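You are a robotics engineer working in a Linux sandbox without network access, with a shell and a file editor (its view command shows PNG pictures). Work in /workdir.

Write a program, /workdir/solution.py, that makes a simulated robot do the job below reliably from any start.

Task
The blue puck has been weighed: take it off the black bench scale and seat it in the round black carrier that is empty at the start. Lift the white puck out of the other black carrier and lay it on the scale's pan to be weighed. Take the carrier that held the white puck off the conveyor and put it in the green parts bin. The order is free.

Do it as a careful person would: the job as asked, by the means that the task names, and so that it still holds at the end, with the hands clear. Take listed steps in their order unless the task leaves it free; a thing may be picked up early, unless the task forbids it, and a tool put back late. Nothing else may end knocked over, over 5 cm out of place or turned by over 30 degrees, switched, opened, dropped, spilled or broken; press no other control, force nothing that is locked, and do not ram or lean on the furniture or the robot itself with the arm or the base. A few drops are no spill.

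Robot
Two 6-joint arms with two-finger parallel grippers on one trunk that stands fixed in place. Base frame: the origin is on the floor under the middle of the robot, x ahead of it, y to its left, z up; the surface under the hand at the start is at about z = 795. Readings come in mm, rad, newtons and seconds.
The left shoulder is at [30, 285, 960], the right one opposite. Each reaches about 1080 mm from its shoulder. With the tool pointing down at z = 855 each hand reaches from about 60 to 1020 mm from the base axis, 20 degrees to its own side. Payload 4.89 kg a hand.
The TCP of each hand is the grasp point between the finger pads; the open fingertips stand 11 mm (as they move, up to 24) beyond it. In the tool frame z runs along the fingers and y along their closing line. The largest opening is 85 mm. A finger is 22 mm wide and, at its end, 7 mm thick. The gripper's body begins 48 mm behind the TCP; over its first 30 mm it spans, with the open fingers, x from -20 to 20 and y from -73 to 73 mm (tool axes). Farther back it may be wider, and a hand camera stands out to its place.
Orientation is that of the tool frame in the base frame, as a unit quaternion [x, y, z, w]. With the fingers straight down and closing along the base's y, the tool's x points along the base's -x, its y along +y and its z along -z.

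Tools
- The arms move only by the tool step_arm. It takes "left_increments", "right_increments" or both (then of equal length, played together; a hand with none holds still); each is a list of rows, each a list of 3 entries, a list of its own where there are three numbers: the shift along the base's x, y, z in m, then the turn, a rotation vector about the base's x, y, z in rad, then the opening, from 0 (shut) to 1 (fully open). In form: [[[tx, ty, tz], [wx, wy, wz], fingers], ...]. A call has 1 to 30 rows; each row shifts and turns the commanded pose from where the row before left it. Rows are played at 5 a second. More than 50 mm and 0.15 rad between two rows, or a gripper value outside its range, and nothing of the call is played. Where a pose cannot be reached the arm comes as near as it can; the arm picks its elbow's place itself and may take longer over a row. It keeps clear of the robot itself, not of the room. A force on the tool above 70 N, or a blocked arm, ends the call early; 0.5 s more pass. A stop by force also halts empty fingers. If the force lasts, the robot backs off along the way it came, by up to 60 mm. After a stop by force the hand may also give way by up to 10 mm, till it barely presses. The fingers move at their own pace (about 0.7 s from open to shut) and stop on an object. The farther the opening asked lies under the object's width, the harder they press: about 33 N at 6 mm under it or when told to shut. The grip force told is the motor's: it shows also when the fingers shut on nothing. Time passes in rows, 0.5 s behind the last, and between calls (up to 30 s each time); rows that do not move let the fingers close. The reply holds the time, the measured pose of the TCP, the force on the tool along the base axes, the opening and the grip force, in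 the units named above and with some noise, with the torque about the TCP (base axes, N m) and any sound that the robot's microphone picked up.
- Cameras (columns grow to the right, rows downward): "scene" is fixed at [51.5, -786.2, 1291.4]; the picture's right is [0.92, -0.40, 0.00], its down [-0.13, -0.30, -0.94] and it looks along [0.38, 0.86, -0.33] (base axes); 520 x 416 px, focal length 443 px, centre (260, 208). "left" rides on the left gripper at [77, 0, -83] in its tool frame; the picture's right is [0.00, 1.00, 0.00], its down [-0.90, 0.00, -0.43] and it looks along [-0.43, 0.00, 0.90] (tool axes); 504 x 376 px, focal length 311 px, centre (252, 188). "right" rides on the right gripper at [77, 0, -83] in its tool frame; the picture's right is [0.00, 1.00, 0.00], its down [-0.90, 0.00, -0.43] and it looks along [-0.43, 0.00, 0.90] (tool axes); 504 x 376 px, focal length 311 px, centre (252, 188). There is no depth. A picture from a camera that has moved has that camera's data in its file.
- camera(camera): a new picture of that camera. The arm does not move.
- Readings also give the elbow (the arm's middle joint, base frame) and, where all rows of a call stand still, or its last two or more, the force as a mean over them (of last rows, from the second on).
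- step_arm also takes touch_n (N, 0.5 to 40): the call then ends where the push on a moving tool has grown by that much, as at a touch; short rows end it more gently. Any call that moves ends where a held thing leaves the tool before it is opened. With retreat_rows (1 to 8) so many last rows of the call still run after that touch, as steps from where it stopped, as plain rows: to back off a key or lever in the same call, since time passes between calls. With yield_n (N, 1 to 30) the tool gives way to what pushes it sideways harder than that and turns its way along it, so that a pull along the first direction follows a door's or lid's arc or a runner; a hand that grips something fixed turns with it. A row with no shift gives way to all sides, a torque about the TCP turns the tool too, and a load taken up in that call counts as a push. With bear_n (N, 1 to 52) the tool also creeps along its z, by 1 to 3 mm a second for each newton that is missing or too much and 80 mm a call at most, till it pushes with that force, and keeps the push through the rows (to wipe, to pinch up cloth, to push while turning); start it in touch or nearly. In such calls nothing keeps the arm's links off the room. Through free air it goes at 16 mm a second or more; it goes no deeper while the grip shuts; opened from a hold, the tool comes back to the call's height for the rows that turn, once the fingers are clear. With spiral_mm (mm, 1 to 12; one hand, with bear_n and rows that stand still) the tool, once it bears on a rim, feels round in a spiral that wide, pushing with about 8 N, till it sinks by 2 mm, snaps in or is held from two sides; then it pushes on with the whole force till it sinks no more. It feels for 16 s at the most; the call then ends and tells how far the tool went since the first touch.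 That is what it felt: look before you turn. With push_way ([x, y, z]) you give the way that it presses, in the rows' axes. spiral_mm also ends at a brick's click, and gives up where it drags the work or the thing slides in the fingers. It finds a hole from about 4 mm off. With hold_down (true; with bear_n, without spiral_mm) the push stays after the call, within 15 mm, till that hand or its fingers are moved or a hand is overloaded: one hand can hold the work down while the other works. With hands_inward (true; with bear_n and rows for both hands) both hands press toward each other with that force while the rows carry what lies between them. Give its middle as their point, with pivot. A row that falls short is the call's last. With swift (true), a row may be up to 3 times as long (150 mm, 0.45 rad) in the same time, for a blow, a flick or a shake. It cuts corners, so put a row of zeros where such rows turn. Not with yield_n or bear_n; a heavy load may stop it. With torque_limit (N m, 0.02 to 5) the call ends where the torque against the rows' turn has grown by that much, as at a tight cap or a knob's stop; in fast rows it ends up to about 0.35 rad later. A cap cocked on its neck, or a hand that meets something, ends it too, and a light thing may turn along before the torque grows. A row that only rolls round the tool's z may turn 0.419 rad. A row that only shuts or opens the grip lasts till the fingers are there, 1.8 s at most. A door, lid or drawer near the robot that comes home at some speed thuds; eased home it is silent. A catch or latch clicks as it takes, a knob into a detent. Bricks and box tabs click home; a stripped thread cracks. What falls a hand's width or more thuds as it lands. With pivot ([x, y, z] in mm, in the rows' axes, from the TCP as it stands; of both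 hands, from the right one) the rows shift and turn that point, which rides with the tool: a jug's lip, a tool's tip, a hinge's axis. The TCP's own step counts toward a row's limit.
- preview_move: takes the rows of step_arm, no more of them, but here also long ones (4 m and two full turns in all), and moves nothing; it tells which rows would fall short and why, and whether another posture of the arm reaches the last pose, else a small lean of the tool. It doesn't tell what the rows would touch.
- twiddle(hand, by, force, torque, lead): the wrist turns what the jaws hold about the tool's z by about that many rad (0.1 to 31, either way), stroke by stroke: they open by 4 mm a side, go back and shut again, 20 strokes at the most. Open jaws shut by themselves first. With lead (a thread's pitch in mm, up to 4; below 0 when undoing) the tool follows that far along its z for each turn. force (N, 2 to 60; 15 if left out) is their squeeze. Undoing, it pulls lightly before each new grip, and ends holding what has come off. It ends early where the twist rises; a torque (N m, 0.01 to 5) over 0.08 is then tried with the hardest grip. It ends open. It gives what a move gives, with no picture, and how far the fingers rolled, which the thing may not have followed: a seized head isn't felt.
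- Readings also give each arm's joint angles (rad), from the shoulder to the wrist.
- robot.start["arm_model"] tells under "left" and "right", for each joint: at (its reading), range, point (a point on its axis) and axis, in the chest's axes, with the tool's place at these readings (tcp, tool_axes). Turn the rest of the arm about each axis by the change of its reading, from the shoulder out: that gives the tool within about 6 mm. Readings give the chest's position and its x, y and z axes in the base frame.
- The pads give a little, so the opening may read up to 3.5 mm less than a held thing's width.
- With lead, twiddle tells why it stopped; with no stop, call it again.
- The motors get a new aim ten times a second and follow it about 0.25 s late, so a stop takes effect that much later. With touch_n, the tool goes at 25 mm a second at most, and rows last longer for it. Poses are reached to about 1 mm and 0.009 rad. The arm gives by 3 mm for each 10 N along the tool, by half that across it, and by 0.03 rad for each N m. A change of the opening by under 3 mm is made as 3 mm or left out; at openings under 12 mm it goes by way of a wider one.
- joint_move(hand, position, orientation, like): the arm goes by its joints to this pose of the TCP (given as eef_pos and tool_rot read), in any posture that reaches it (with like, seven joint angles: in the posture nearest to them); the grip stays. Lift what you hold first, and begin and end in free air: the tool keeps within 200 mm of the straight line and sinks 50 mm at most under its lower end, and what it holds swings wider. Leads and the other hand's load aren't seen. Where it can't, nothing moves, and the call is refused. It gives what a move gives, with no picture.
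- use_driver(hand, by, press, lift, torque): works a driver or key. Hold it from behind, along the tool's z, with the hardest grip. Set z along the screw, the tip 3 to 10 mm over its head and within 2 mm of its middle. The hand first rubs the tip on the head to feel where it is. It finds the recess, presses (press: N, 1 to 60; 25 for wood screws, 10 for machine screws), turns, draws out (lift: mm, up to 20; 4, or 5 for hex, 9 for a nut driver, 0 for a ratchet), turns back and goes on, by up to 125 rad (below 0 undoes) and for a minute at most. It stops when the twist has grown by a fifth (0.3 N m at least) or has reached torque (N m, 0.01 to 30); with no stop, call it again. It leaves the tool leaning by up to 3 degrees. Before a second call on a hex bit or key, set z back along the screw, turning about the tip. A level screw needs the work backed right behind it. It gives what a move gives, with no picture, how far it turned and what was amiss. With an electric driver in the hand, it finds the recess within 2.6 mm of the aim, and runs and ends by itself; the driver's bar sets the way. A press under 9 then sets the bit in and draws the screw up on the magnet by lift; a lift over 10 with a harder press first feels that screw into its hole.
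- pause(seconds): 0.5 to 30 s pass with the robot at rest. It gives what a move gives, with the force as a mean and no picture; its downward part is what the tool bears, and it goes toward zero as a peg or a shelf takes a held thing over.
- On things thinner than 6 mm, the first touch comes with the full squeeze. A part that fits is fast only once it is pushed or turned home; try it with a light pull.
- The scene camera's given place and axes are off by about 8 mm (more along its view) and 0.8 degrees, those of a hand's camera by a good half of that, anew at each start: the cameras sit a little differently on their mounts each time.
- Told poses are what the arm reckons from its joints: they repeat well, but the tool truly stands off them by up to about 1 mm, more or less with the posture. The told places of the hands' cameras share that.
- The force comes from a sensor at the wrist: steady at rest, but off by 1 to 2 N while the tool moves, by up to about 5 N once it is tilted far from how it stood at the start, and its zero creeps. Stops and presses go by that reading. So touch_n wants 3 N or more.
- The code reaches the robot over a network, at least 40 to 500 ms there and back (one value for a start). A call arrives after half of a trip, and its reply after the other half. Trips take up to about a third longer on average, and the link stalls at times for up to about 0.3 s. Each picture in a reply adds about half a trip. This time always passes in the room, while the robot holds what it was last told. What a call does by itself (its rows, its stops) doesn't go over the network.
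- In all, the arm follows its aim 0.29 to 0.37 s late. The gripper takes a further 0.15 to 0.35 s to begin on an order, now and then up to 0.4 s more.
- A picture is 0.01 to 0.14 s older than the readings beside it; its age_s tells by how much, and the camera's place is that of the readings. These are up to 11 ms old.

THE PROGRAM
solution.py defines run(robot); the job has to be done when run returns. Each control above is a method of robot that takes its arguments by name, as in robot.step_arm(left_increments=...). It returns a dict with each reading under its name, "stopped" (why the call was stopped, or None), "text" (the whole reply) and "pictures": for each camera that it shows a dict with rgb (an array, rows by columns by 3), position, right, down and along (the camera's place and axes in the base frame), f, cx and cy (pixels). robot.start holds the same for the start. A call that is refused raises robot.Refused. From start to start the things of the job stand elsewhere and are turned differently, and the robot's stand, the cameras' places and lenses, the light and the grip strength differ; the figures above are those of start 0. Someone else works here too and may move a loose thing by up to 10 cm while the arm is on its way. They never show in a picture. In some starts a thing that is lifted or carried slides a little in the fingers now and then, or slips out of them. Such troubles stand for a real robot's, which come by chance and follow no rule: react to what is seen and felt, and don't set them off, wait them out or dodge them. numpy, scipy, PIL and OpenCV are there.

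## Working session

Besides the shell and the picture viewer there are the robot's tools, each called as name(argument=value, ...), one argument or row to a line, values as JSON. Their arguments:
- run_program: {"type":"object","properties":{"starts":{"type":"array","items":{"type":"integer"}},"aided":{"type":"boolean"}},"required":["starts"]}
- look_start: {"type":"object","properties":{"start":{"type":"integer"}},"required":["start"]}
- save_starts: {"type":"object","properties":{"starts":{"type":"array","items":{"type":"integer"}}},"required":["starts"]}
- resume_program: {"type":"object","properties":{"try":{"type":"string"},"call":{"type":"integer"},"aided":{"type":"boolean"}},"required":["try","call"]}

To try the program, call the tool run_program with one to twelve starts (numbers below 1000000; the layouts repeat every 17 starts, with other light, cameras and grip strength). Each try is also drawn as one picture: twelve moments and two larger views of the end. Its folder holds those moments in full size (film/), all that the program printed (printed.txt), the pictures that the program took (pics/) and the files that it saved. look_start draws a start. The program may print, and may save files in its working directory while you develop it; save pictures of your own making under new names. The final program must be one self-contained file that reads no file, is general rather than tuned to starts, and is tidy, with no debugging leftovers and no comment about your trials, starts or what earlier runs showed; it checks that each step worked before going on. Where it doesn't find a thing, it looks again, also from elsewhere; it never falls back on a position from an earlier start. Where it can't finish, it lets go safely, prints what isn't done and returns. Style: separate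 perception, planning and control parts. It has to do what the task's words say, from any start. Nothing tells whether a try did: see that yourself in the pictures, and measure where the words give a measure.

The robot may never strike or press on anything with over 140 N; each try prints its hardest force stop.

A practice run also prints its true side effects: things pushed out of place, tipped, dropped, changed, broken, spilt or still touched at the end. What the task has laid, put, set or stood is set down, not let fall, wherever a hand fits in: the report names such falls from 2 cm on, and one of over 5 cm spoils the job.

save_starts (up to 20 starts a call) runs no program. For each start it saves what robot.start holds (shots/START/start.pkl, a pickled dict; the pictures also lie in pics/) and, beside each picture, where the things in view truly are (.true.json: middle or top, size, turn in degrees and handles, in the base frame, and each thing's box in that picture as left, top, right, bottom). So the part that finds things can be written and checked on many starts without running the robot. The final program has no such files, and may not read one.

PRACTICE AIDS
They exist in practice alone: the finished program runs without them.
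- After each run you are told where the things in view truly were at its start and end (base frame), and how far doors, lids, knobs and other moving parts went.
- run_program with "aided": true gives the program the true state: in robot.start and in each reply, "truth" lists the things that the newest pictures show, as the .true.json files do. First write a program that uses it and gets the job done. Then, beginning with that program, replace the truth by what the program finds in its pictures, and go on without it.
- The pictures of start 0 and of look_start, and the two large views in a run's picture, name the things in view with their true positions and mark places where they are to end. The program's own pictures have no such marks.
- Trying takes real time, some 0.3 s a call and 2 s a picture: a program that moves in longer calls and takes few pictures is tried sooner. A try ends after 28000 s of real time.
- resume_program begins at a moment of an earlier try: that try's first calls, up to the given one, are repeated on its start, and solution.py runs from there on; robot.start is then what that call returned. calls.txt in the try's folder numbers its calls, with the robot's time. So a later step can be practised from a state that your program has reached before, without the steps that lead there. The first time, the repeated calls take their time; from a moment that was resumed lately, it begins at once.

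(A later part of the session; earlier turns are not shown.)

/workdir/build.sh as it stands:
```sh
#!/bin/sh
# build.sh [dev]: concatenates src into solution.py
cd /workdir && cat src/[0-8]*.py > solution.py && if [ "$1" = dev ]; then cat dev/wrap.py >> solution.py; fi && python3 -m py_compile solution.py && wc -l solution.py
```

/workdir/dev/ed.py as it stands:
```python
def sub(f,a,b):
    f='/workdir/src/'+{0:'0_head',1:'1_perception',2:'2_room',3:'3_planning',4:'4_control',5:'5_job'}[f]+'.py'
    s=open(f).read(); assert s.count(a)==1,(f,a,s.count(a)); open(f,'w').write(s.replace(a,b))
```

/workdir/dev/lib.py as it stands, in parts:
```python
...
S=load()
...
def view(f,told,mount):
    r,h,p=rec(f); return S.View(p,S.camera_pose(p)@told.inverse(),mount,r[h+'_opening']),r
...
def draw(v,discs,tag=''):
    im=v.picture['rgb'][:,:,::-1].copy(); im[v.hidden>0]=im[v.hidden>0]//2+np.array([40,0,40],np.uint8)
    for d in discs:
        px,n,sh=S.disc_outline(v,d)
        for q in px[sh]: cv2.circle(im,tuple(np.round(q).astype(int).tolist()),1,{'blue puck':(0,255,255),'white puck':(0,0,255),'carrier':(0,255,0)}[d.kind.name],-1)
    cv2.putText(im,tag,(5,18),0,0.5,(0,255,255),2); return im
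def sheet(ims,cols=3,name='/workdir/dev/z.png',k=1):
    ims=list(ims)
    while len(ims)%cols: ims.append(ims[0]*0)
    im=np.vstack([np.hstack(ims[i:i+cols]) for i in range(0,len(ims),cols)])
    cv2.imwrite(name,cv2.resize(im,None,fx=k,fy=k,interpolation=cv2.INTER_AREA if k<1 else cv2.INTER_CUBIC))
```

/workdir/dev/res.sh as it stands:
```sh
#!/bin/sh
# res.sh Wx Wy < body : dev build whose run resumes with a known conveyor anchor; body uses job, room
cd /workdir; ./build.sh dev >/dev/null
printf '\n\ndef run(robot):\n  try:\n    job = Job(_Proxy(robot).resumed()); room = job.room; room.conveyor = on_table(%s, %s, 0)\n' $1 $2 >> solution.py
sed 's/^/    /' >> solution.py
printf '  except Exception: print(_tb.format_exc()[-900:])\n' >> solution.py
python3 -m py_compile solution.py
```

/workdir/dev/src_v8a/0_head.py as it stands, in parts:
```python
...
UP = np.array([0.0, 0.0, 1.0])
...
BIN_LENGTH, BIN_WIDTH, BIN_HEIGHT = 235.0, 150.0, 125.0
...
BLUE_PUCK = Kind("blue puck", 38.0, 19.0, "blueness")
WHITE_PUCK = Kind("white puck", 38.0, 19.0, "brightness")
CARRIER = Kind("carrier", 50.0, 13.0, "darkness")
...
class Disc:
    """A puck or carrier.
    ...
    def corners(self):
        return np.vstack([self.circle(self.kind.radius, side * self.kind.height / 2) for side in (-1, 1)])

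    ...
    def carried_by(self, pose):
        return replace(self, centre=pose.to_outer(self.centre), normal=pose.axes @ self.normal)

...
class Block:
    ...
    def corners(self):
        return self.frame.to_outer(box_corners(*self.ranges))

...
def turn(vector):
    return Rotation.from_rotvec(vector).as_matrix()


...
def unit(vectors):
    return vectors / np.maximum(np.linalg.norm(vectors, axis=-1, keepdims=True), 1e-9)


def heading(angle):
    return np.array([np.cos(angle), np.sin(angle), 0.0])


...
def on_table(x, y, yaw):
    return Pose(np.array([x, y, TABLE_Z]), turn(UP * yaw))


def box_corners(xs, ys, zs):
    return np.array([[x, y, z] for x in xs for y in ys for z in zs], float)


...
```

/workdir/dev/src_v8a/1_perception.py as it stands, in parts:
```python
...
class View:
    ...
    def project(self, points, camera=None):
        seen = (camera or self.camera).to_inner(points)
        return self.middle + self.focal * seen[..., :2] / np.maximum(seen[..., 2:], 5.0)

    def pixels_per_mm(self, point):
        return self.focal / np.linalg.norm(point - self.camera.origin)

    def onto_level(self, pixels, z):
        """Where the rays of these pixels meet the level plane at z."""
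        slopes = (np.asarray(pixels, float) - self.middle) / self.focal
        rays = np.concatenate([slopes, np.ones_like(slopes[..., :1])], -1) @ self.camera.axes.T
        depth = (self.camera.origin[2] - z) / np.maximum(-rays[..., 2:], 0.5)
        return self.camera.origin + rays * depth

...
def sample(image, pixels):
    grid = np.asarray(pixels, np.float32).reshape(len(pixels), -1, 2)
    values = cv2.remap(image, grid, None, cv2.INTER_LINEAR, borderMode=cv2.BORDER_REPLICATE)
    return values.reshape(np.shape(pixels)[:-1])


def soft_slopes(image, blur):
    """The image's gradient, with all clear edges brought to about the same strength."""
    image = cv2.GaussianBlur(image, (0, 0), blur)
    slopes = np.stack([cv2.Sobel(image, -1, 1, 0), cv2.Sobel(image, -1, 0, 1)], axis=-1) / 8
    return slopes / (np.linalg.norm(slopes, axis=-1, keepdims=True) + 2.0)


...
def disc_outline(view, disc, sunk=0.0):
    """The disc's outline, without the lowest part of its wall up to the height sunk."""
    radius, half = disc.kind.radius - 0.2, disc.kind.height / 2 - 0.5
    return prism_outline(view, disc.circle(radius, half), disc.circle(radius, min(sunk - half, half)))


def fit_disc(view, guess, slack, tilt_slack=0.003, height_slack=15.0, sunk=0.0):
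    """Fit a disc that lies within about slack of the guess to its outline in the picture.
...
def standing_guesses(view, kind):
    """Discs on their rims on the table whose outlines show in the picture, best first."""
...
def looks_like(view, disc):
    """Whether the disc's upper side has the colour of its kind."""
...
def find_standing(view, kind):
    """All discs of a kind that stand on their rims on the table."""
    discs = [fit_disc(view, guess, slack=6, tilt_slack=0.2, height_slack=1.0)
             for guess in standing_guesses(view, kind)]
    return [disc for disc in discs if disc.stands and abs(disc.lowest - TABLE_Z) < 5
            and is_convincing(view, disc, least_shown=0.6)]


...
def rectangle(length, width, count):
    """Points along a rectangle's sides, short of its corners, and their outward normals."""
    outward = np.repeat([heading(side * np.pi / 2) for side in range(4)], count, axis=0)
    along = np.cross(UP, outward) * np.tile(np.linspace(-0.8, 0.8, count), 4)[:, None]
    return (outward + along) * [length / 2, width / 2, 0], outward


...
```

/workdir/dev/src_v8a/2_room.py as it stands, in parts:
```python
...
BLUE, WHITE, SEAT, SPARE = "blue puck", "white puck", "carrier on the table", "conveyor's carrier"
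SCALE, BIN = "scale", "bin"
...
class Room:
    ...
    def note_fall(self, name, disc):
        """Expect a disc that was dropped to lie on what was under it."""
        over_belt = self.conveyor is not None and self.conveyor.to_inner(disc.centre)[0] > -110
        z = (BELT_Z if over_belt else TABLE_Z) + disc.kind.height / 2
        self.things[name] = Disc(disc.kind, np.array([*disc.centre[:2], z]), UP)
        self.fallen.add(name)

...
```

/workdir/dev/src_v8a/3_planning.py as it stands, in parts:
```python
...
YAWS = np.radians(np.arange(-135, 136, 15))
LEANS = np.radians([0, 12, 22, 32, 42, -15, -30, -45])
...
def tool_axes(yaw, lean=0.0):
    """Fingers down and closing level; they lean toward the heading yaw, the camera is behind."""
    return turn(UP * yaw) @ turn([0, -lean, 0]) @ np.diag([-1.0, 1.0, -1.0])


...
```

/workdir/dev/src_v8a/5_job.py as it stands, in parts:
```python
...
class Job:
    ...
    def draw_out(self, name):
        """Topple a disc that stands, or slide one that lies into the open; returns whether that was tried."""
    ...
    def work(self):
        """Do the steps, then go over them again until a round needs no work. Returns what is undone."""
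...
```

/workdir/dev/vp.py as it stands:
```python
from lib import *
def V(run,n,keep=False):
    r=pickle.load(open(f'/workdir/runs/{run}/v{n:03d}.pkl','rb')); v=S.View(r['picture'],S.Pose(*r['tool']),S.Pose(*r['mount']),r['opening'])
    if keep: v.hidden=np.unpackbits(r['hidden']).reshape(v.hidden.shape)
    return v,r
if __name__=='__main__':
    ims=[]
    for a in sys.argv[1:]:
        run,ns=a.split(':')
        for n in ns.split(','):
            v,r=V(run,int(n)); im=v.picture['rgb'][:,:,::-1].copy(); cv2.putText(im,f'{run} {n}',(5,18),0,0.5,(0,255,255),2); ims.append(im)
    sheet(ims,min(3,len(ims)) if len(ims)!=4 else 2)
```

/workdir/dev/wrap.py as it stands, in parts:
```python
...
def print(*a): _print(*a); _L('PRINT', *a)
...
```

View /workdir/dev/z.png

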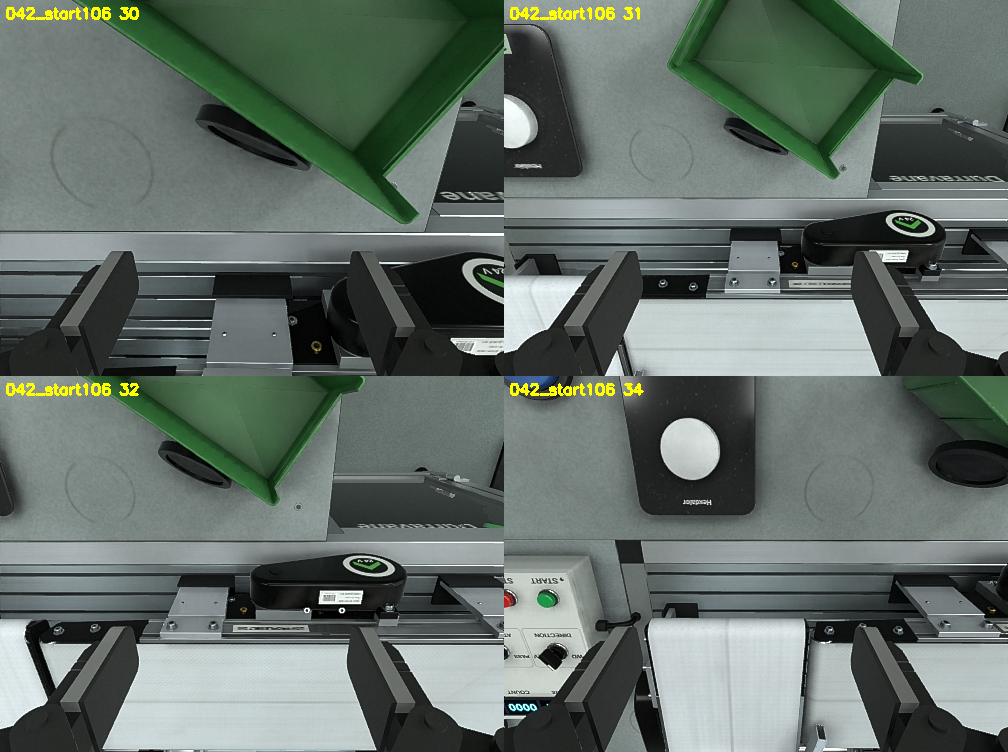

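```bash
cd /workdir && ./build.sh >/dev/null && cat dev/lib.py | head -30; cat > dev/t13.py <<'EOF'
from lib import *
from vp import V
import time
truth=np.array([555,328,842.])
for n in (30,31,32,33,34,44):
    v,r=V('042_start106',n); p=v.project(truth)
    t=time.time(); g=S.standing_guesses(v,S.CARRIER); dt=time.time()-t
    fits=[S.fit_disc(v,x,slack=6,tilt_slack=0.2,height_slack=1.0) for x in g]
    print(n,p.round(),f'{dt:.1f}s')
    for x,d in zip(g,fits):
        print('    ',(x.centre-truth).round().astype(int).tolist(),'->',(d.centre-truth).round().astype(int).tolist(),d.normal.round(2),round(np.degrees(d.tilt)),'low',round(d.lowest-795),'sup',round(d.support,2),bool(S.looks_like(v,d)), S.disc_outline(v,d)[2].sum())
EOF
cd dev; python3 t13.py
```

```text
import sys,glob,pickle,json,numpy as np,cv2,types
def load(parts=None):
    src=''.join(open(f).read() for f in sorted(glob.glob('/workdir/src/[0-8]*.py')))
    m=types.ModuleType('sol'); sys.modules['sol']=m; exec(compile(src,'sol','exec'),m.__dict__); return m
S=load()
from scipy.spatial.transform import Rotation as Rot
def rec(f):
    r=pickle.load(open(f,'rb')); h=f[:-4].split('_')[-1]; return r,h,r['pictures'][h]
def toolpose(r,h): return S.Pose(np.array(r[h+'_eef_pos']),Rot.from_quat(r[h+'_tool_rot']).as_matrix())
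def told_mount(run,h):
    ms=[]
    for f in sorted(glob.glob(f'{run}/p*_{h}.pkl')):
        r,h,p=rec(f); ms.append(toolpose(r,h).inverse()@S.camera_pose(p))
    return S.Pose(np.median([m.origin for m in ms],0),Rot.from_matrix([m.axes for m in ms]).mean().as_matrix())
def view(f,told,mount):
    r,h,p=rec(f); return S.View(p,S.camera_pose(p)@told.inverse(),mount,r[h+'_opening']),r
def truth_discs(r):
    out=[];n=0
    for t in r.get('truth',[]):
        if t['name']=='puck': out.append(('puck',np.array(t['centre'],float),t['tilt'],t))
        if t['name'] in('puck carrier','carrier') and 'centre' in t: out.append(('carrier',np.array(t['centre'],float),t['tilt'],t))
    return out
def draw(v,discs,tag=''):
    im=v.picture['rgb'][:,:,::-1].copy(); im[v.hidden>0]=im[v.hidden>0]//2+np.array([40,0,40],np.uint8)
    for d in discs:
        px,n,sh=S.disc_outline(v,d)
        for q in px[sh]: cv2.circle(im,tuple(np.round(q).astype(int).tolist()),1,{'blue puck':(0,255,255),'white puck':(0,0,255),'carrier':(0,255,0)}[d.kind.name],-1)
    cv2.putText(im,tag,(5,18),0,0.5,(0,255,255),2); return im
def sheet(ims,cols=3,name='/workdir/dev/z.png',k=1):
    ims=list(ims)
30 [254. 138.] 0.9s
     [6, 4, 3] -> [3, 1, 3] [-0.86  0.51 -0.09] 85 low 0 sup 0.42 True 72
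     [191, 68, 3] -> [189, 69, 3] [ 0.43  0.9  -0.1 ] 84 low -1 sup 0.3 True 60
     [17, 85, 3] -> [12, 79, 3] [-0.74  0.68 -0.01] 89 low 0 sup 0.26 False 72
     [-48, -12, 3] -> [-46, -15, 3] [-0.82  0.56 -0.04] 88 low 0 sup 0.5 False 72
     [90, 157, 3] -> [95, 161, 3] [-0.65  0.76  0.02] 89 low 0 sup 0.43 False 72
     [2, 60, 3] -> [0, 50, 3] [-0.84  0.54 -0.03] 88 low 0 sup 0.35 False 72
31 [251. 136.] 0.9s
     [2, -1, 3] -> [2, 2, 3] [-0.86  0.5  -0.12] 83 low 0 sup 0.5 True 72
     [144, 243, 3] -> [146, 243, 3] [ 0.99 -0.01  0.1 ] 84 low 0 sup 0.57 True 72
     [-61, -23, 3] -> [-62, -34, 3] [-0.84  0.54 -0.04] 88 low 0 sup 0.42 False 72
     [9, -271, 3] -> [10, -272, 3] [-0.03  1.   -0.07] 86 low 0 sup 0.4 True 72
     [23, 88, 3] -> [24, 81, 3] [-0.76  0.64 -0.01] 89 low 0 sup 0.39 False 72
     [187, 82, 3] -> [186, 84, 3] [ 0.82  0.56 -0.14] 82 low 0 sup 0.42 True 72
32 [195.  89.] 0.9s
     [3, 7, 3] -> [-1, -2, 3] [-0.87  0.48 -0.06] 86 low 0 sup 0.61 True 72
     [1, -3, 3] -> [-1, -2, 3] [-0.87  0.48 -0.06] 86 low 0 sup 0.6 True 72
     [-21, 31, 3] -> [-18, 25, 3] [-0.84  0.55 -0.04] 88 low 0 sup 0.62 False 72
     [191, 40, 3] -> [192, 42, 3] [-0.67  0.75  0.03] 88 low 0 sup 0.33 True 72
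     [195, 40, 3] -> [192, 42, 3] [-0.67  0.74  0.03] 89 low 0 sup 0.33 True 72
     [220, 404, 3] -> [220, 405, 3] [-0.88  0.46  0.14] 82 low 0 sup 0.4 False 72
33 [290. 231.] 0.9s
     [-147, 92, 3] -> [-140, 96, 3] [-0.85  0.52 -0.01] 89 low 0 sup 0.56 False 72
     [-158, 50, 3] -> [-162, 52, 3] [-0.83  0.56 -0.07] 86 low 0 sup 0.57 False 72
     [-149, -381, 3] -> [-153, -348, 3] [ 0.98 -0.07  0.2 ] 78 low 0 sup 0.61 True 61
     [-122, -278, 3] -> [-121, -278, 3] [-0.2   0.98 -0.08] 85 low 0 sup 0.25 False 72
     [195, 51, 3] -> [195, 50, 3] [-0.76  0.65  0.01] 89 low 0 sup 0.25 True 72
     [-10, 209, 3] -> [-12, 210, 3] [ 0.44  0.89 -0.13] 83 low 0 sup 0.35 True 72
34 [465.  89.] 0.9s
     [2, -273, 3] -> [5, -275, 3] [-0.01  1.    0.03] 88 low 0 sup 0.43 False 72
     [466, -182, 3] -> [469, -182, 3] [-0.1   0.98  0.15] 81 low 0 sup 0.53 True 72
     [0, -273, 3] -> [-1, -275, 3] [-0.01  1.    0.02] 89 low 0 sup 0.42 False 72
     [501, -472, 3] -> [489, -477, 3] [-0.27  0.94 -0.22] 77 low 0 sup 0.48 True 62
     [196, 61, 3] -> [197, 65, 3] [-0.83  0.55  0.04] 88 low 0 sup 0.53 True 66
     [340, -190, 3] -> [345, -194, 3] [0.03 1.   0.09] 85 low 0 sup 0.62 True 72
44 [225. 184.] 0.9s
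     [-138, -55, 3] -> [-135, -60, 3] [ 0.56  0.82 -0.12] 83 low 0 sup 0.76 False 72
     [-10, 191, 3] -> [-6, 193, 3] [0.04 1.   0.08] 86 low 0 sup 0.4 True 72
     [1, -268, 3] -> [1, -269, 3] [-0.06  1.   -0.04] 88 low 0 sup 0.28 True 72
     [-124, 105, 3] -> [-126, 107, 3] [-0.83  0.56 -0.04] 88 low 0 sup 0.47 False 72
     [189, 39, 3] -> [187, 35, 3] [-0.69  0.72  0.06] 86 low 0 sup 0.22 True 72
     [-176, 32, 3] -> [-179, 30, 3] [-0.83  0.56 -0.04] 88 low 0 sup 0.56 False 72
```

```bash
cd /workdir && cat > dev/t13.py <<'EOF'
from lib import *
from vp import V
from itertools import product
import time
truth=np.array([555,328,842.])
def guesses(view, kind):
    slopes = S.soft_slopes(getattr(view, kind.channel), blur=1.5) * (view.hidden == 0)[..., None]
    shifts = S.box_corners(*[np.arange(-36, 37, 4)] * 2, [0])[:, :2]
    rows, columns = view.hidden.shape
    found = []
    for middle in product(range(56, columns, 66), range(56, rows, 66)):
        matches = []
        for yaw, tilt in product(np.radians(np.arange(0, 360, 15)), np.radians([90,70,50])):
            normal = S.heading(yaw)*np.sin(tilt)+S.UP*np.cos(tilt)
            z = S.TABLE_Z - S.Disc(kind, np.zeros(3), normal).lowest
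            pixels, normals, shown = S.disc_outline(view, S.Disc(kind, view.onto_level(middle, z), normal))
            scores = -sum(S.sample(slopes[..., k], pixels + shifts[:, None]) @ (normals[:, k] * shown) for k in (0, 1)) / 72
            matches.append((scores.max(), S.Disc(kind, view.onto_level(middle + shifts[np.argmax(scores)], z), normal)))
        found+=sorted(matches,key=lambda m:-m[0])[:3]
    return [m for m in sorted(found, key=lambda m:-m[0])[:8] if m[0] > 0.3]
ims=[]
for n in (30,31,32,34):
    v,r=V('042_start106',n); p=v.project(truth)
    t=time.time(); g=guesses(v,S.CARRIER); dt=time.time()-t
    fits=[S.fit_disc(v,x,slack=6,tilt_slack=0.2,height_slack=1.0) for _,x in g]
    print(n,p.round(),f'{dt:.1f}s')
    for (s,x),d in zip(g,fits):
        print('    ',round(s,2),round(np.degrees(x.tilt)),(x.centre-truth).round().astype(int).tolist(),'->',(d.centre-truth).round().astype(int).tolist(),d.normal.round(2),round(np.degrees(d.tilt)),'low',round(d.lowest-795),'sup',round(d.support,2),bool(S.looks_like(v,d)), S.disc_outline(v,d)[2].sum())
    T=S.fit_disc(v,S.Disc(S.CARRIER,truth,S.unit(np.array([.79,-.49,.37]))),slack=4,tilt_slack=0.2,height_slack=1.0)
    print('  true',(T.centre-truth).round(),T.normal.round(2),T.support)
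    ims.append(draw(v,[T]))
sheet(ims,2)
EOF
cd dev; python3 t13.py
```

```text
30 [254. 138.] 5.9s
     0.57 90 [6, 4, 3] -> [3, 1, 3] [ 0.86 -0.51  0.09] 85 low 0 sup 0.44 False 72
     0.57 90 [6, 4, 3] -> [3, 1, 3] [-0.86  0.51 -0.09] 85 low 0 sup 0.42 True 72
     0.55 70 [6, 0, 2] -> [-6, -17, 2] [ 0.84 -0.42  0.35] 70 low 0 sup 0.49 True 72
     0.52 50 [159, 1, -5] -> [157, 7, -5] [0.83 0.02 0.56] 56 low -2 sup 0.53 True 72
     0.52 50 [86, 222, -5] -> [85, 216, -5] [0.82 0.   0.57] 55 low -2 sup 0.74 False 42
     0.5 50 [201, -89, -5] -> [205, -95, -4] [ 0.73 -0.06  0.68] 47 low 2 sup 0.68 False 55
     0.5 70 [32, 87, 2] -> [30, 83, 2] [ 0.73 -0.64  0.24] 76 low -1 sup 0.47 False 72
     0.5 50 [-9, 120, -5] -> [-11, 124, -4] [0.44 0.62 0.65] 49 low 0 sup 0.36 False 72
  true [ 1.  1. -0.] [ 0.83 -0.38  0.4 ] 0.625
31 [251. 136.] 5.3s
     0.72 50 [227, -102, -5] -> [231, -98, -4] [0.76 0.   0.65] 50 low 0 sup 0.96 False 72
     0.69 70 [2, -1, 2] -> [-6, -16, 2] [ 0.83 -0.44  0.35] 70 low 0 sup 0.64 True 72
     0.68 70 [270, -133, 2] -> [268, -132, 2] [0.94 0.02 0.33] 71 low 0 sup 0.39 True 72
     0.67 90 [2, -1, 3] -> [2, 2, 3] [-0.86  0.5  -0.12] 83 low 0 sup 0.5 True 72
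     0.67 90 [2, -1, 3] -> [2, 2, 3] [ 0.86 -0.5   0.12] 83 low 0 sup 0.53 True 72
     0.67 70 [275, -141, 2] -> [268, -132, 2] [0.94 0.02 0.33] 71 low 0 sup 0.4 True 72
     0.65 70 [156, -1, 2] -> [154, -8, 2] [0.94 0.05 0.33] 70 low 0 sup 0.47 True 72
     0.63 70 [146, -333, 2] -> [144, -334, 2] [ 0.87 -0.03  0.5 ] 60 low 3 sup 0.83 True 72
  true [ -5. -16.  -0.] [ 0.83 -0.45  0.35] 0.6527777777777778
32 [195.  89.] 5.4s
     0.76 90 [3, 7, 3] -> [-1, -2, 3] [-0.87  0.48 -0.06] 86 low 0 sup 0.61 True 72
     0.76 90 [3, 7, 3] -> [-1, -2, 3] [ 0.87 -0.48  0.06] 86 low 0 sup 0.61 True 72
     0.74 50 [233, 373, -5] -> [234, 369, -5] [ 0.82 -0.    0.58] 55 low -2 sup 0.94 False 72
     0.64 50 [291, -27, -5] -> [294, -23, -4] [ 0.79 -0.01  0.61] 52 low -1 sup 0.93 False 72
     0.63 70 [166, 401, 2] -> [161, 380, 2] [ 0.88 -0.21  0.43] 65 low 1 sup 0.49 True 72
     0.63 50 [170, 431, -5] -> [166, 426, -5] [ 0.77 -0.08  0.64] 50 low 0 sup 0.66 True 47
     0.61 70 [153, 367, 2] -> [150, 355, 2] [0.91 0.02 0.42] 65 low 1 sup 0.65 True 72
     0.6 50 [299, 17, -5] -> [297, 18, -5] [0.76 0.   0.65] 49 low 0 sup 0.99 False 72
  true [ 1. -5. -0.] [ 0.84 -0.43  0.34] 0.5555555555555556
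34 [465.  89.] 5.1s
     0.82 50 [236, -291, -5] -> [236, -299, -4] [0.8  0.   0.59] 54 low -2 sup 0.96 False 72
     0.77 50 [236, -321, -5] -> [236, -308, -4] [0.81 0.01 0.59] 54 low -2 sup 0.92 False 72
     0.75 70 [513, -186, 2] -> [479, -188, 2] [-0.04  0.96  0.27] 75 low -1 sup 0.71 True 69
     0.72 70 [383, -180, 2] -> [365, -183, 2] [-0.06  0.97  0.25] 75 low -1 sup 0.71 False 72
     0.69 90 [2, -273, 3] -> [5, -275, 3] [-0.01  1.    0.03] 88 low 0 sup 0.43 False 72
     0.68 70 [340, -183, 2] -> [344, -183, 2] [-0.06  0.97  0.25] 76 low -1 sup 0.64 False 72
     0.66 90 [466, -182, 3] -> [469, -182, 3] [-0.1   0.98  0.15] 81 low 0 sup 0.53 True 72
     0.66 70 [149, -383, 2] -> [150, -386, 2] [ 0.91 -0.01  0.41] 66 low 1 sup 0.78 True 72
  true [ 1.  3. -0.] [ 0.83 -0.38  0.41] 0.9818181818181818
```

View /workdir/dev/z.png

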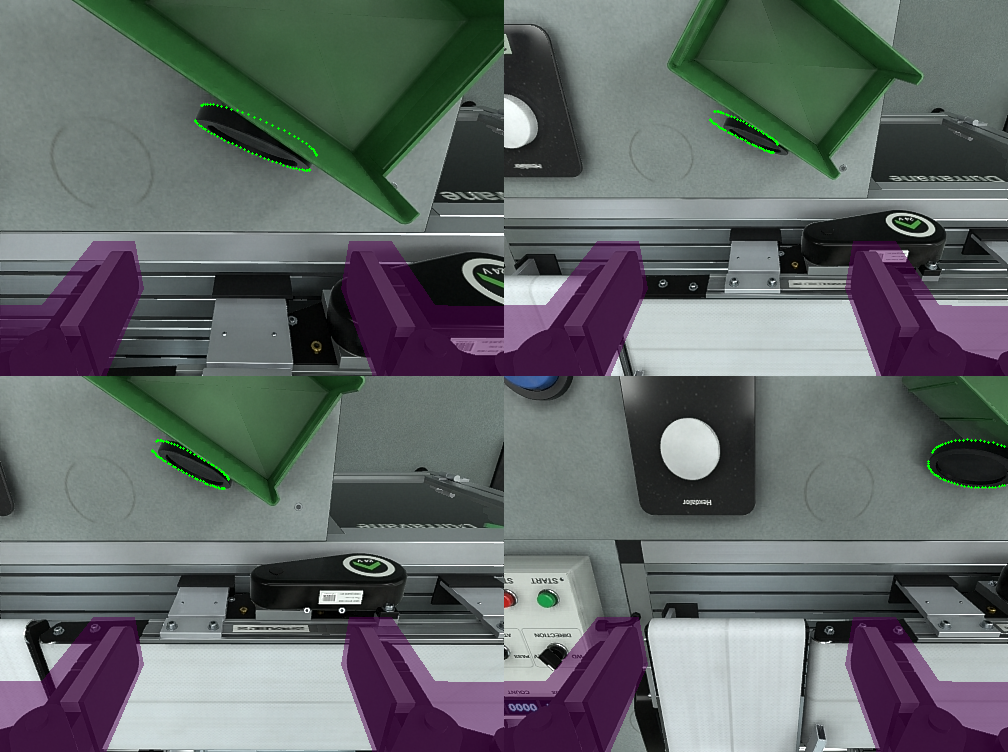

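```bash
cd /workdir && cat > dev/t13.py <<'EOF'
from lib import *
from vp import V
from itertools import product
import time,re,random
from multiprocessing import Pool
def leaning(view, frame):
    black = ((view.greenness < 0.07) & (view.brightness < 0.55 * np.median(view.brightness))).astype(np.float32)
    def fit(disc):
        pixels, normals, shown = S.disc_outline(view, disc)
        margin = 4 * view.pixels_per_mm(disc.centre) * normals
        return (S.sample(black, pixels - margin) - S.sample(black, pixels + margin)) @ shown / 72
    discs=[]
    for tilt in np.radians([56,64,72,80]):
        d=S.Disc(S.CARRIER,np.zeros(3),S.turn([0,tilt,0])@S.UP)
        gap,_,z=d.corners.max(axis=0)
        for place,out in zip(*S.rectangle(S.BIN_LENGTH+2*gap,S.BIN_WIDTH+2*gap,50)):
            discs.append(S.Disc(S.CARRIER,place+z*S.UP,out*np.sin(tilt)+S.UP*np.cos(tilt)).carried_by(frame))
    best=max(discs,key=fit)
    return best,fit(best)
def job(a):
    run,n,B=a; v,r=V(run,n,True); d,s=leaning(v,S.on_table(*B)); return round(s,2),run,n,d.centre.round().tolist(),round(np.degrees(d.tilt))
if __name__=='__main__':
    L=open('/workdir/runs/042_start106/log.txt').read()
    m=re.findall(r'spot bin \[([\d.]+), ([\d.]+), 795.0\] yaw ([-\d.]+)',L); print(m)
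    B=[float(x) for x in m[1]]; B[2]=np.radians(B[2])
    ims=[]
    for n in (30,31,32,33,34,35,36,37,44):
        v,r=V('042_start106',n); t=time.time(); d,s=leaning(v,S.on_table(*B))
        print(n,round(s,2),(d.centre-[555,328,842]).round(),d.normal.round(2),f'{time.time()-t:.1f}s'); ims.append(draw(v,[d],f'{n} {s:.2f}'))
    sheet(ims[:6],3)
    jobs=[]
    for d in sorted(glob.glob('/workdir/runs/0[234][1268]_*')):
        if '042_start106' in d: continue
        try: L=open(d+'/log.txt').read()
        except: continue
        m=re.findall(r'spot bin \[([\d.]+), ([\d.]+), 795.0\] yaw ([-\d.]+)',L)
        if not m: continue
        B=[float(x) for x in m[-1]]; B[2]=np.radians(B[2])
        for m in re.finditer(r'PIC (\d+) left \[[^]]*, ([\d.]+)\]  \|',L):
            if float(m.group(2))>960: jobs.append((d.split('/')[-1],int(m.group(1)),B))
    random.seed(1); random.shuffle(jobs); jobs=jobs[:500]
    cv2.setNumThreads(1)
    with Pool(8) as p: out=p.map(job,jobs)
    print(len(jobs)); 
    for o in sorted(out,reverse=True)[:12]: print(o)
EOF
cd dev; time python3 t13.py
```

```text
[('472.0', '374.7', '55.5'), ('467.9', '367.8', '55.5'), ('465.1', '369.8', '55.6'), ('463.9', '370.3', '55.9'), ('463.9', '370.3', '55.9')]
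30 0.55 [4. 2. 3.] [ 0.78 -0.54  0.31] 0.3s
31 0.65 [4. 2. 3.] [ 0.78 -0.54  0.31] 0.2s
32 0.67 [4. 2. 3.] [ 0.78 -0.54  0.31] 0.2s
33 0.27 [-73. 213.  -2.] [0.47 0.68 0.56] 0.2s
34 0.58 [-4. -9.  3.] [ 0.78 -0.54  0.31] 0.2s
35 0.05 [-121.  150.    3.] [-0.81  0.56  0.17] 0.2s
36 0.0 [ 70. 115.  -2.] [0.47 0.68 0.56] 0.2s
37 0.0 [ 70. 115.  -2.] [0.47 0.68 0.56] 0.2s
44 0.14 [-20. 163.   3.] [0.54 0.78 0.31] 0.2s
500
(np.float32(0.4), '032_start4', 22, [555.0, 342.0, 845.0], 80)
(np.float32(0.31), '026_start47', 21, [579.0, 556.0, 843.0], 64)
(np.float32(0.29), '031_start64', 30, [577.0, 548.0, 845.0], 72)
(np.float32(0.28), '032_start4', 25, [567.0, 327.0, 840.0], 56)
(np.float32(0.27), '032_start4', 24, [570.0, 331.0, 840.0], 56)
(np.float32(0.27), '028_start55', 26, [544.0, 499.0, 840.0], 56)
(np.float32(0.26), '032_start4', 26, [573.0, 335.0, 840.0], 56)
(np.float32(0.26), '028_start55', 1, [447.0, 528.0, 840.0], 56)
(np.float32(0.26), '022_start4', 10, [448.0, 514.0, 845.0], 72)
(np.float32(0.26), '022_start4', 2, [448.0, 514.0, 845.0], 72)
(np.float32(0.25), '032_start4', 29, [564.0, 323.0, 840.0], 56)
(np.float32(0.22), '042_start107', 23, [498.0, 510.0, 845.0], 80)
real	1m1.444s
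user	1m59.177s
sys	0m0.315s
```

View /workdir/dev/z.png

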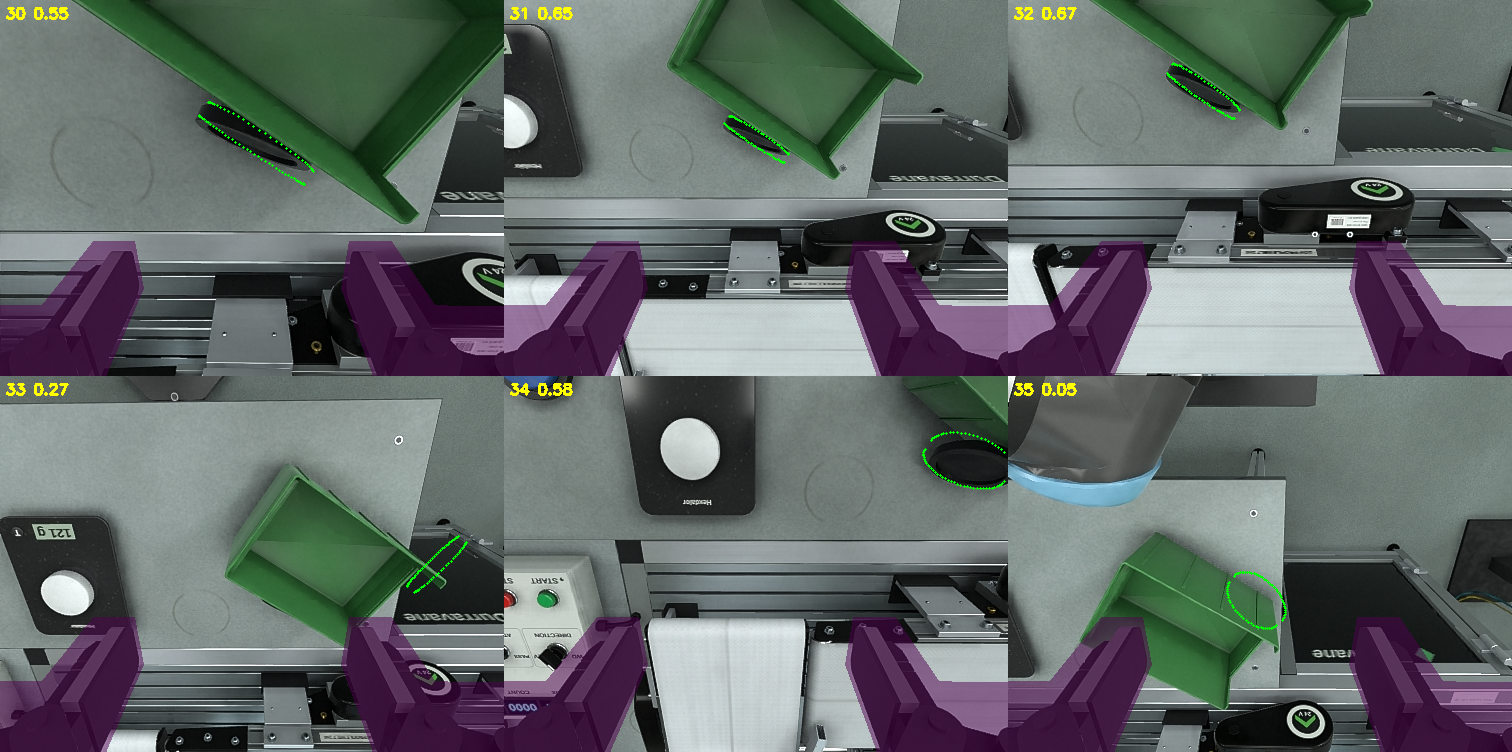

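```bash
cd /workdir/dev && python3 - <<'EOF'
from ed import sub
sub(1, '''def shows_black_in_bin(view, frame):''', '''def find_leaning(view, frame):
    """A carrier where black shows in its shape against the outside of the bin's walls, or None."""
    black = np.float32((view.greenness < 0.07) & (view.brightness < 0.55 * np.median(view.brightness)))

    def leaning_at(tilt):
        gap, _, z = Disc(CARRIER, np.zeros(3), turn([0, tilt, 0]) @ UP).corners.max(axis=0)
        return [Disc(CARRIER, place + z * UP, outward * np.sin(tilt) + UP * np.cos(tilt)).carried_by(frame)
                for place, outward in zip(*rectangle(BIN_LENGTH + 2 * gap, BIN_WIDTH + 2 * gap, 50))]

    def contrast(disc):
        pixels, normals, shown = disc_outline(view, disc)
        margin = 4 * view.pixels_per_mm(disc.centre) * normals
        return (sample(black, pixels - margin) - sample(black, pixels + margin)) @ shown / 72

    best = max((disc for tilt in np.radians([56, 64, 72, 80]) for disc in leaning_at(tilt)), key=contrast)
    return best if contrast(best) > 0.45 else None


def shows_black_in_bin(view, frame):''')
sub(2, '''        if not discs and name in self.fallen and name != SPARE:
            discs =''', '''        if not discs and name in self.fallen:
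            if name == SPARE:
                return find_leaning(view, self.things[BIN])
            discs =''')
sub(1, '''def find_standing(view, kind):
    """All discs of a kind that stand on their rims on the table."""''', '''def find_standing(view, kind):
    """All pucks of a kind that stand on their rims on the table."""''')
sub(3, '''    for yaw, lean, side in product(YAWS, LEANS, (1, -1)):
        axes = tool_axes(yaw, lean)
        tip = side''', '''    for yaw, lean, side in () if carrier.stands else product(YAWS, LEANS, (1, -1)):
        axes = tool_axes(yaw, lean)
        tip = side''')
sub(5, '''        if self.room.things[name].stands:
            self.draw_out(name)
            return
        arm, touch''', '''        arm, touch''')
EOF
cd ..; grep -n "spot scale\|spot carrier on\|spot white" runs/042_start106/log.txt | tail -4; sed -n 172,178p runs/042_start106/calls.txt; sed -n 136,147p runs/042_start106/log.txt | cut -c1-200
cat > dev/b_106.txt <<'EOF'
room.things[BIN] = on_table(467.9, 367.8, np.radians(55.5)); room.things[SCALE] = on_table(520, -35, 0)
room.things[SEAT] = Disc(CARRIER, np.array([428, -229, 801.5]), UP)
room.things[BLUE] = Disc(BLUE_PUCK, np.array([428, -229, 812.5]), UP)
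room.things[WHITE] = Disc(WHITE_PUCK, np.array([538, -35, 822.5]), UP)
room.note_fall(SPARE, Disc(CARRIER, np.array([563, 323, 900.]), UP))
job.parked.add(job.right)
job.survey = lambda: None
print(job.work())
EOF
dev/res.sh 846 214 < dev/b_106.txt
```

```text
73:   spot scale [521.6, -34.2, 795.0] yaw 0.1 0.4s
203:   spot carrier on the table [428.0, -230.2, 801.5] tilt 0 sup 1.00 0.0s
210:   spot white puck [537.3, -35.2, 822.3] tilt 0 sup 1.00 0.1s
213:   spot scale [521.4, -34.1, 795.0] yaw 0.2 0.4s
172 267.6 s preview_move
173 271.1 s step_arm
174 272.9 s step_arm
175 274.7 s pause
176 275.1 s preview_move
177 276.7 s step_arm
178 278.9 s step_arm
   spot conveyor's carrier [574.3, 300.0, 802.1] tilt 0 sup 1.00 0.0s
167 t255.5 left 1  [585.9, 257.2, 861.4] yaw 15 tip 0 F [0.1, 0.4, -0.3] o 25.2 
168 t259.2 left 13 {'touch_n': 4.0} [586.4, 257.4, 826.7] yaw 15 tip 0 F [-0.5, 0.3, 0.6] o 25.2 stopped in row 13 (left hand): the force on the tool changed by as much as was a
169 t260.4 left 1  [586.4, 257.4, 826.7] yaw 15 tip 0 F [-0.1, 0.4, 0.3] o 25.2 
170 t262.1 left 1  [586.4, 257.3, 827.0] yaw 15 tip 0 F [-0.4, 0.3, 1.1] o 11.2 
171 t263.5 left 2  [585.9, 257.5, 846.9] yaw 15 tip 0 F [0.4, 0.1, -1.8] o 11.2 
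173 t271.1 left 22  [547.2, 288.3, 985.6] yaw -12 tip 9 F [-0.1, 0.0, -0.1] o 0.0 stopped in row 14 (left hand): the held thing left the tool; the commanded pose 
PRINT Setback: the conveyor's carrier slipped out of the fingers.
174 t272.9 left 1  [547.1, 288.2, 985.6] yaw -12 tip 9 F [0.0, -0.1, -0.1] o 20.0 
175 pause {'seconds': 1.0} 
177 t276.7 left 3  [563.8, 323.3, 1000.4] yaw 0 tip 0 F [0.0, 0.0, -0.5] o 20.0 
178 t278.9 left 1  [563.7, 323.2, 1000.3] yaw 0 tip 0 F [-0.2, 0.0, -0.7] o 85.2 
```

resume_program(
  try="042_start106",
  call=175,
  aided=true,
)

```text
start 106: the program ran to its end; ended at 460 s after 118 calls; force stops 0; side effects: none; picture: runs/054_start106/film.png
truly, at the start (base frame, mm): puck middle [538.0, -35.0, 822.0], turned -90.0 degrees; carrier top [428.0, -229.0, 803.0], turned 11.0 degrees; puck middle [846.0, 214.0, 963.0], turned -90.0 degrees; bench scale pan top [538.0, -35.0, 813.0], turned -90.0 degrees; puck carrier middle [846.0, 214.0, 952.0], turned -90.0 degrees; good bin top [465.0, 367.0, 799.0], turned 145.0 degrees; parts bin middle [465.0, 367.0, 857.0], turned 145.0 degrees; bench scale tare button middle [434.0, -90.0, 814.0], slid to -0.0 (shut 0.0, open 2.0); bench scale middle [520.0, -35.0, 804.0], turned -90.0 degrees; puck carrier middle [428.0, -229.0, 801.0], turned 11.0 degrees
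truly, at the end (base frame, mm): puck middle [428.0, -229.0, 812.0], turned -90.0 degrees; carrier top [428.0, -229.0, 803.0], turned 11.0 degrees; puck middle [537.0, -36.0, 822.0], turned -90.0 degrees; bench scale pan top [538.0, -35.0, 813.0], turned -90.0 degrees; puck carrier middle [555.0, 328.0, 842.0], turned -127.0 degrees; good bin top [461.0, 370.0, 799.0], turned 146.0 degrees; parts bin middle [461.0, 370.0, 857.0], turned 146.0 degrees; stop button middle [739.0, -317.0, 874.0], slid to -0.0 (shut 0.0, open 4.0); reset button middle [739.0, -379.0, 874.0], slid to -0.0 (shut 0.0, open 4.0); start button middle [739.0, -255.0, 874.0], slid to -0.0 (shut 0.0, open 4.0); puck carrier middle [428.0, -229.0, 801.0], turned 11.0 degrees
truly, parts that move: bench scale tare button slides from 0 (shut) to 2 (open) mm: -0 at the start, -0 to -0 on the way, -0 at the end; stop button slides from 0 (shut) to 4 (open) mm: -0 at the start, -0 to -0 on the way, -0 at the end; reset button slides from 0 (shut) to 4 (open) mm: -0 at the start, -0 to -0 on the way, -0 at the end; start button slides from 0 (shut) to 4 (open) mm: -0 at the start, -0 to -0 on the way, -0 at the end; jog button slides from 0 (shut) to 4 (open) mm: -0 at the start, -0 to -0 on the way, -0 at the end; read button slides from 0 (shut) to 4 (open) mm: -0 at the start, -0 to -0 on the way, -0 at the end; direction switch turns from -30 (shut) to 30 (open) degrees: -30 at the start, -30 to -30 on the way, -30 at the end; camera hold switch turns from -30 (shut) to 30 (open) degrees: -30 at the start, -30 to -30 on the way, -30 at the end
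Setback: the fingertips found nothing to rest on.
Setback: the conveyor's carrier is nowhere to be seen.
["putting the conveyor's carrier in the bin"]
```

```bash
cd /workdir && cut -c1-200 runs/054_start106/log.txt | sed -n 12,60p; cd dev; python3 vp.py 054_start106:4,5,6,7,8,9
```

```text
18 t303.6 left 2  [505.1, -38.4, 1092.4] yaw 0 tip 0 F [0.0, 0.0, -1.2] o 85.2 
20 PIC 3 left [505.5, -38.8, 1092.5]  | puck[428, -229, 812] carrier[428, -229, 803] puck[537, -36, 822] K[555, 328, 842]66 S[520, -35, 804] K[428, -229, 801]
   spot scale [521.0, -33.5, 795.0] yaw 0.3 0.4s
22 t309.2 left 9  [572.5, 319.8, 1000.8] yaw 0 tip 0 F [0.0, -0.2, -0.3] o 85.2 
24 PIC 4 left [572.5, 319.3, 1000.9]  | puck[428, -229, 812] carrier[428, -229, 803] puck[537, -36, 822] K[555, 328, 842]66 bin[461, 370, 857] S[520, -35, 804] K[428, -229, 801]
   spot conveyor's carrier [559.1, 329.9, 844.6] tilt 72 sup 0.00 1.0s
26 t314.9 left 6  [440.6, 364.7, 1182.5] yaw 0 tip 0 F [0.2, 0.1, -0.8] o 85.2 
28 PIC 5 left [440.7, 364.3, 1182.2]  | puck[428, -229, 812] carrier[428, -229, 803] puck[537, -36, 822] K[555, 328, 842]66 bin[461, 370, 857] K[428, -229, 801]
   spot bin [463.1, 371.0, 795.0] yaw 56.0 0.1s
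29 t322.9 left 1  [440.7, 364.3, 1182.2] yaw 0 tip 0 F [-0.1, 0.4, -0.6] o 0.0 
31 t325.7 left 7  [552.7, 335.2, 954.5] yaw -15 tip 12 F [-0.3, 0.0, 0.2] o 0.0 
32 t326.9 left 1  [552.1, 334.8, 952.8] yaw -15 tip 12 F [-0.3, 0.3, 0.1] o 0.0 
33 t330.9 left 15 {'touch_n': 4.0} [560.9, 331.8, 911.0] yaw -15 tip 12 F [-0.1, 0.3, 0.1] o 0.0 
PRINT Setback: the fingertips found nothing to rest on.
34 t332.7 left 1  [560.8, 331.8, 911.0] yaw -15 tip 12 F [-0.2, 0.6, 0.0] o 14.0 
35 t334.0 left 1  [560.7, 331.7, 930.6] yaw -15 tip 12 F [-0.1, 0.1, -0.4] o 14.0 
37 t337.2 left 4  [574.1, 323.7, 1039.5] yaw 0 tip 0 F [0.1, 0.1, -0.4] o 14.0 
38 t339.4 left 1  [574.1, 323.7, 1038.5] yaw 0 tip 0 F [0.1, 0.2, -0.6] o 85.2 
40 PIC 6 left [574.1, 323.7, 1038.5]  | puck[428, -229, 812] carrier[428, -229, 803] puck[537, -36, 822] K[555, 328, 842]66 bin[461, 370, 857] K[428, -229, 801] S[520, -35, 804]
   spot conveyor's carrier None 2.0s
42 t345.7 left 5  [525.1, 321.8, 1223.6] yaw 0 tip 0 F [-0.1, 0.5, -0.3] o 85.2 
44 PIC 7 left [525.2, 321.8, 1223.6]  | puck[428, -229, 812] carrier[428, -229, 803] puck[537, -36, 822] K[555, 328, 842]66 bin[461, 370, 857] K[428, -229, 801]
   spot conveyor's carrier None 1.8s
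46 t352.3 left 3  [579.9, 396.3, 1171.9] yaw 0 tip 0 F [-0.2, 0.2, -0.6] o 85.2 
48 PIC 8 left [579.9, 396.4, 1171.8]  | puck[428, -229, 812] carrier[428, -229, 803] puck[537, -36, 822] K[555, 328, 842]66 bin[461, 370, 857] K[428, -229, 801]
   spot conveyor's carrier [549.6, 315.5, 842.8] tilt 64 sup 0.00 1.2s
50 t357.6 left 4  [563.4, 308.5, 1038.3] yaw 0 tip 0 F [-0.5, 0.2, -0.4] o 85.2 
52 PIC 9 left [563.3, 308.6, 1038.3]  | puck[428, -229, 812] carrier[428, -229, 803] puck[537, -36, 822] K[555, 328, 842]66 bin[461, 370, 857] S[520, -35, 804] K[428, -229, 801]
   spot conveyor's carrier None 1.1s
54 t363.2 left 6  [361.1, 267.0, 1171.6] yaw 0 tip 0 F [0.4, -0.1, -0.5] o 85.2 
56 PIC 10 left [361.2, 267.1, 1171.6]  | puck[428, -229, 812] carrier[428, -229, 803] puck[537, -36, 822] K[555, 328, 842]66 bin[461, 370, 857] K[428, -229, 801]
   spot conveyor's carrier None 1.4s
58 t369.5 left 7  [580.7, 46.1, 1171.1] yaw 0 tip 0 F [-0.1, 0.3, -0.5] o 85.2 
60 PIC 11 left [580.7, 46.2, 1171.3]  | puck[428, -229, 812] carrier[428, -229, 803] puck[537, -36, 822] K[555, 328, 842]66 S[520, -35, 804] K[428, -229, 801]
   spot conveyor's carrier [555.0, 329.3, 845.7] tilt 66 sup 0.96 0.0s
62 t374.2 left 7  [569.7, 324.1, 1041.7] yaw 0 tip 0 F [-0.3, 0.9, -0.1] o 85.2 
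64 PIC 12 left [569.9, 323.7, 1041.7]  | puck[428, -229, 812] carrier[428, -229, 803] puck[537, -36, 822] K[555, 328, 842]66 bin[461, 370, 857] K[428, -229, 801] S[520, -35, 804]
   spot conveyor's carrier None 1.9s
65 preview left left hand would fall short: row 5 (row 5: joint 3 at its end (1 is at the shoulder); short by 45.0 mm and 0.0 rad; no clear posture reaches the last p
67 t381.0 left 7  [757.7, 416.2, 1215.1] yaw 0 tip 12 F [-0.1, 0.5, -0.7] o 85.2 
69 PIC 13 left [757.6, 416.1, 1214.8]  | puck[428, -229, 812] carrier[428, -229, 803] puck[537, -36, 822] K[555, 328, 842]66 K[428, -229, 801]
   spot conveyor's carrier None 1.8s
71 t388.4 left 12  [260.9, 475.7, 1171.0] yaw 0 tip 0 F [0.2, 0.5, -0.3] o 85.2 
73 PIC 14 left [260.9, 476.1, 1171.4]  | puck[428, -229, 812] carrier[428, -229, 803] puck[537, -36, 822] K[555, 328, 842]66 bin[461, 370, 857] K[428, -229, 801]
   spot conveyor's carrier None 1.3s
74 preview left left hand would fall short: row 5, 6, 7 (row 5: joint 3 at its end (1 is at the shoulder); short by 45.0 mm and 0.0 rad; no clear posture reaches the 
76 t396.3 left 14  [757.8, 156.2, 1215.9] yaw 0 tip 12 F [-0.4, 0.9, -0.3] o 85.2 
78 PIC 15 left [757.7, 156.4, 1215.9]  | puck[428, -229, 812] carrier[428, -229, 803] puck[537, -36, 822] K[555, 328, 842]66 K[428, -229, 801]
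   spot conveyor's carrier None 1.5s
```

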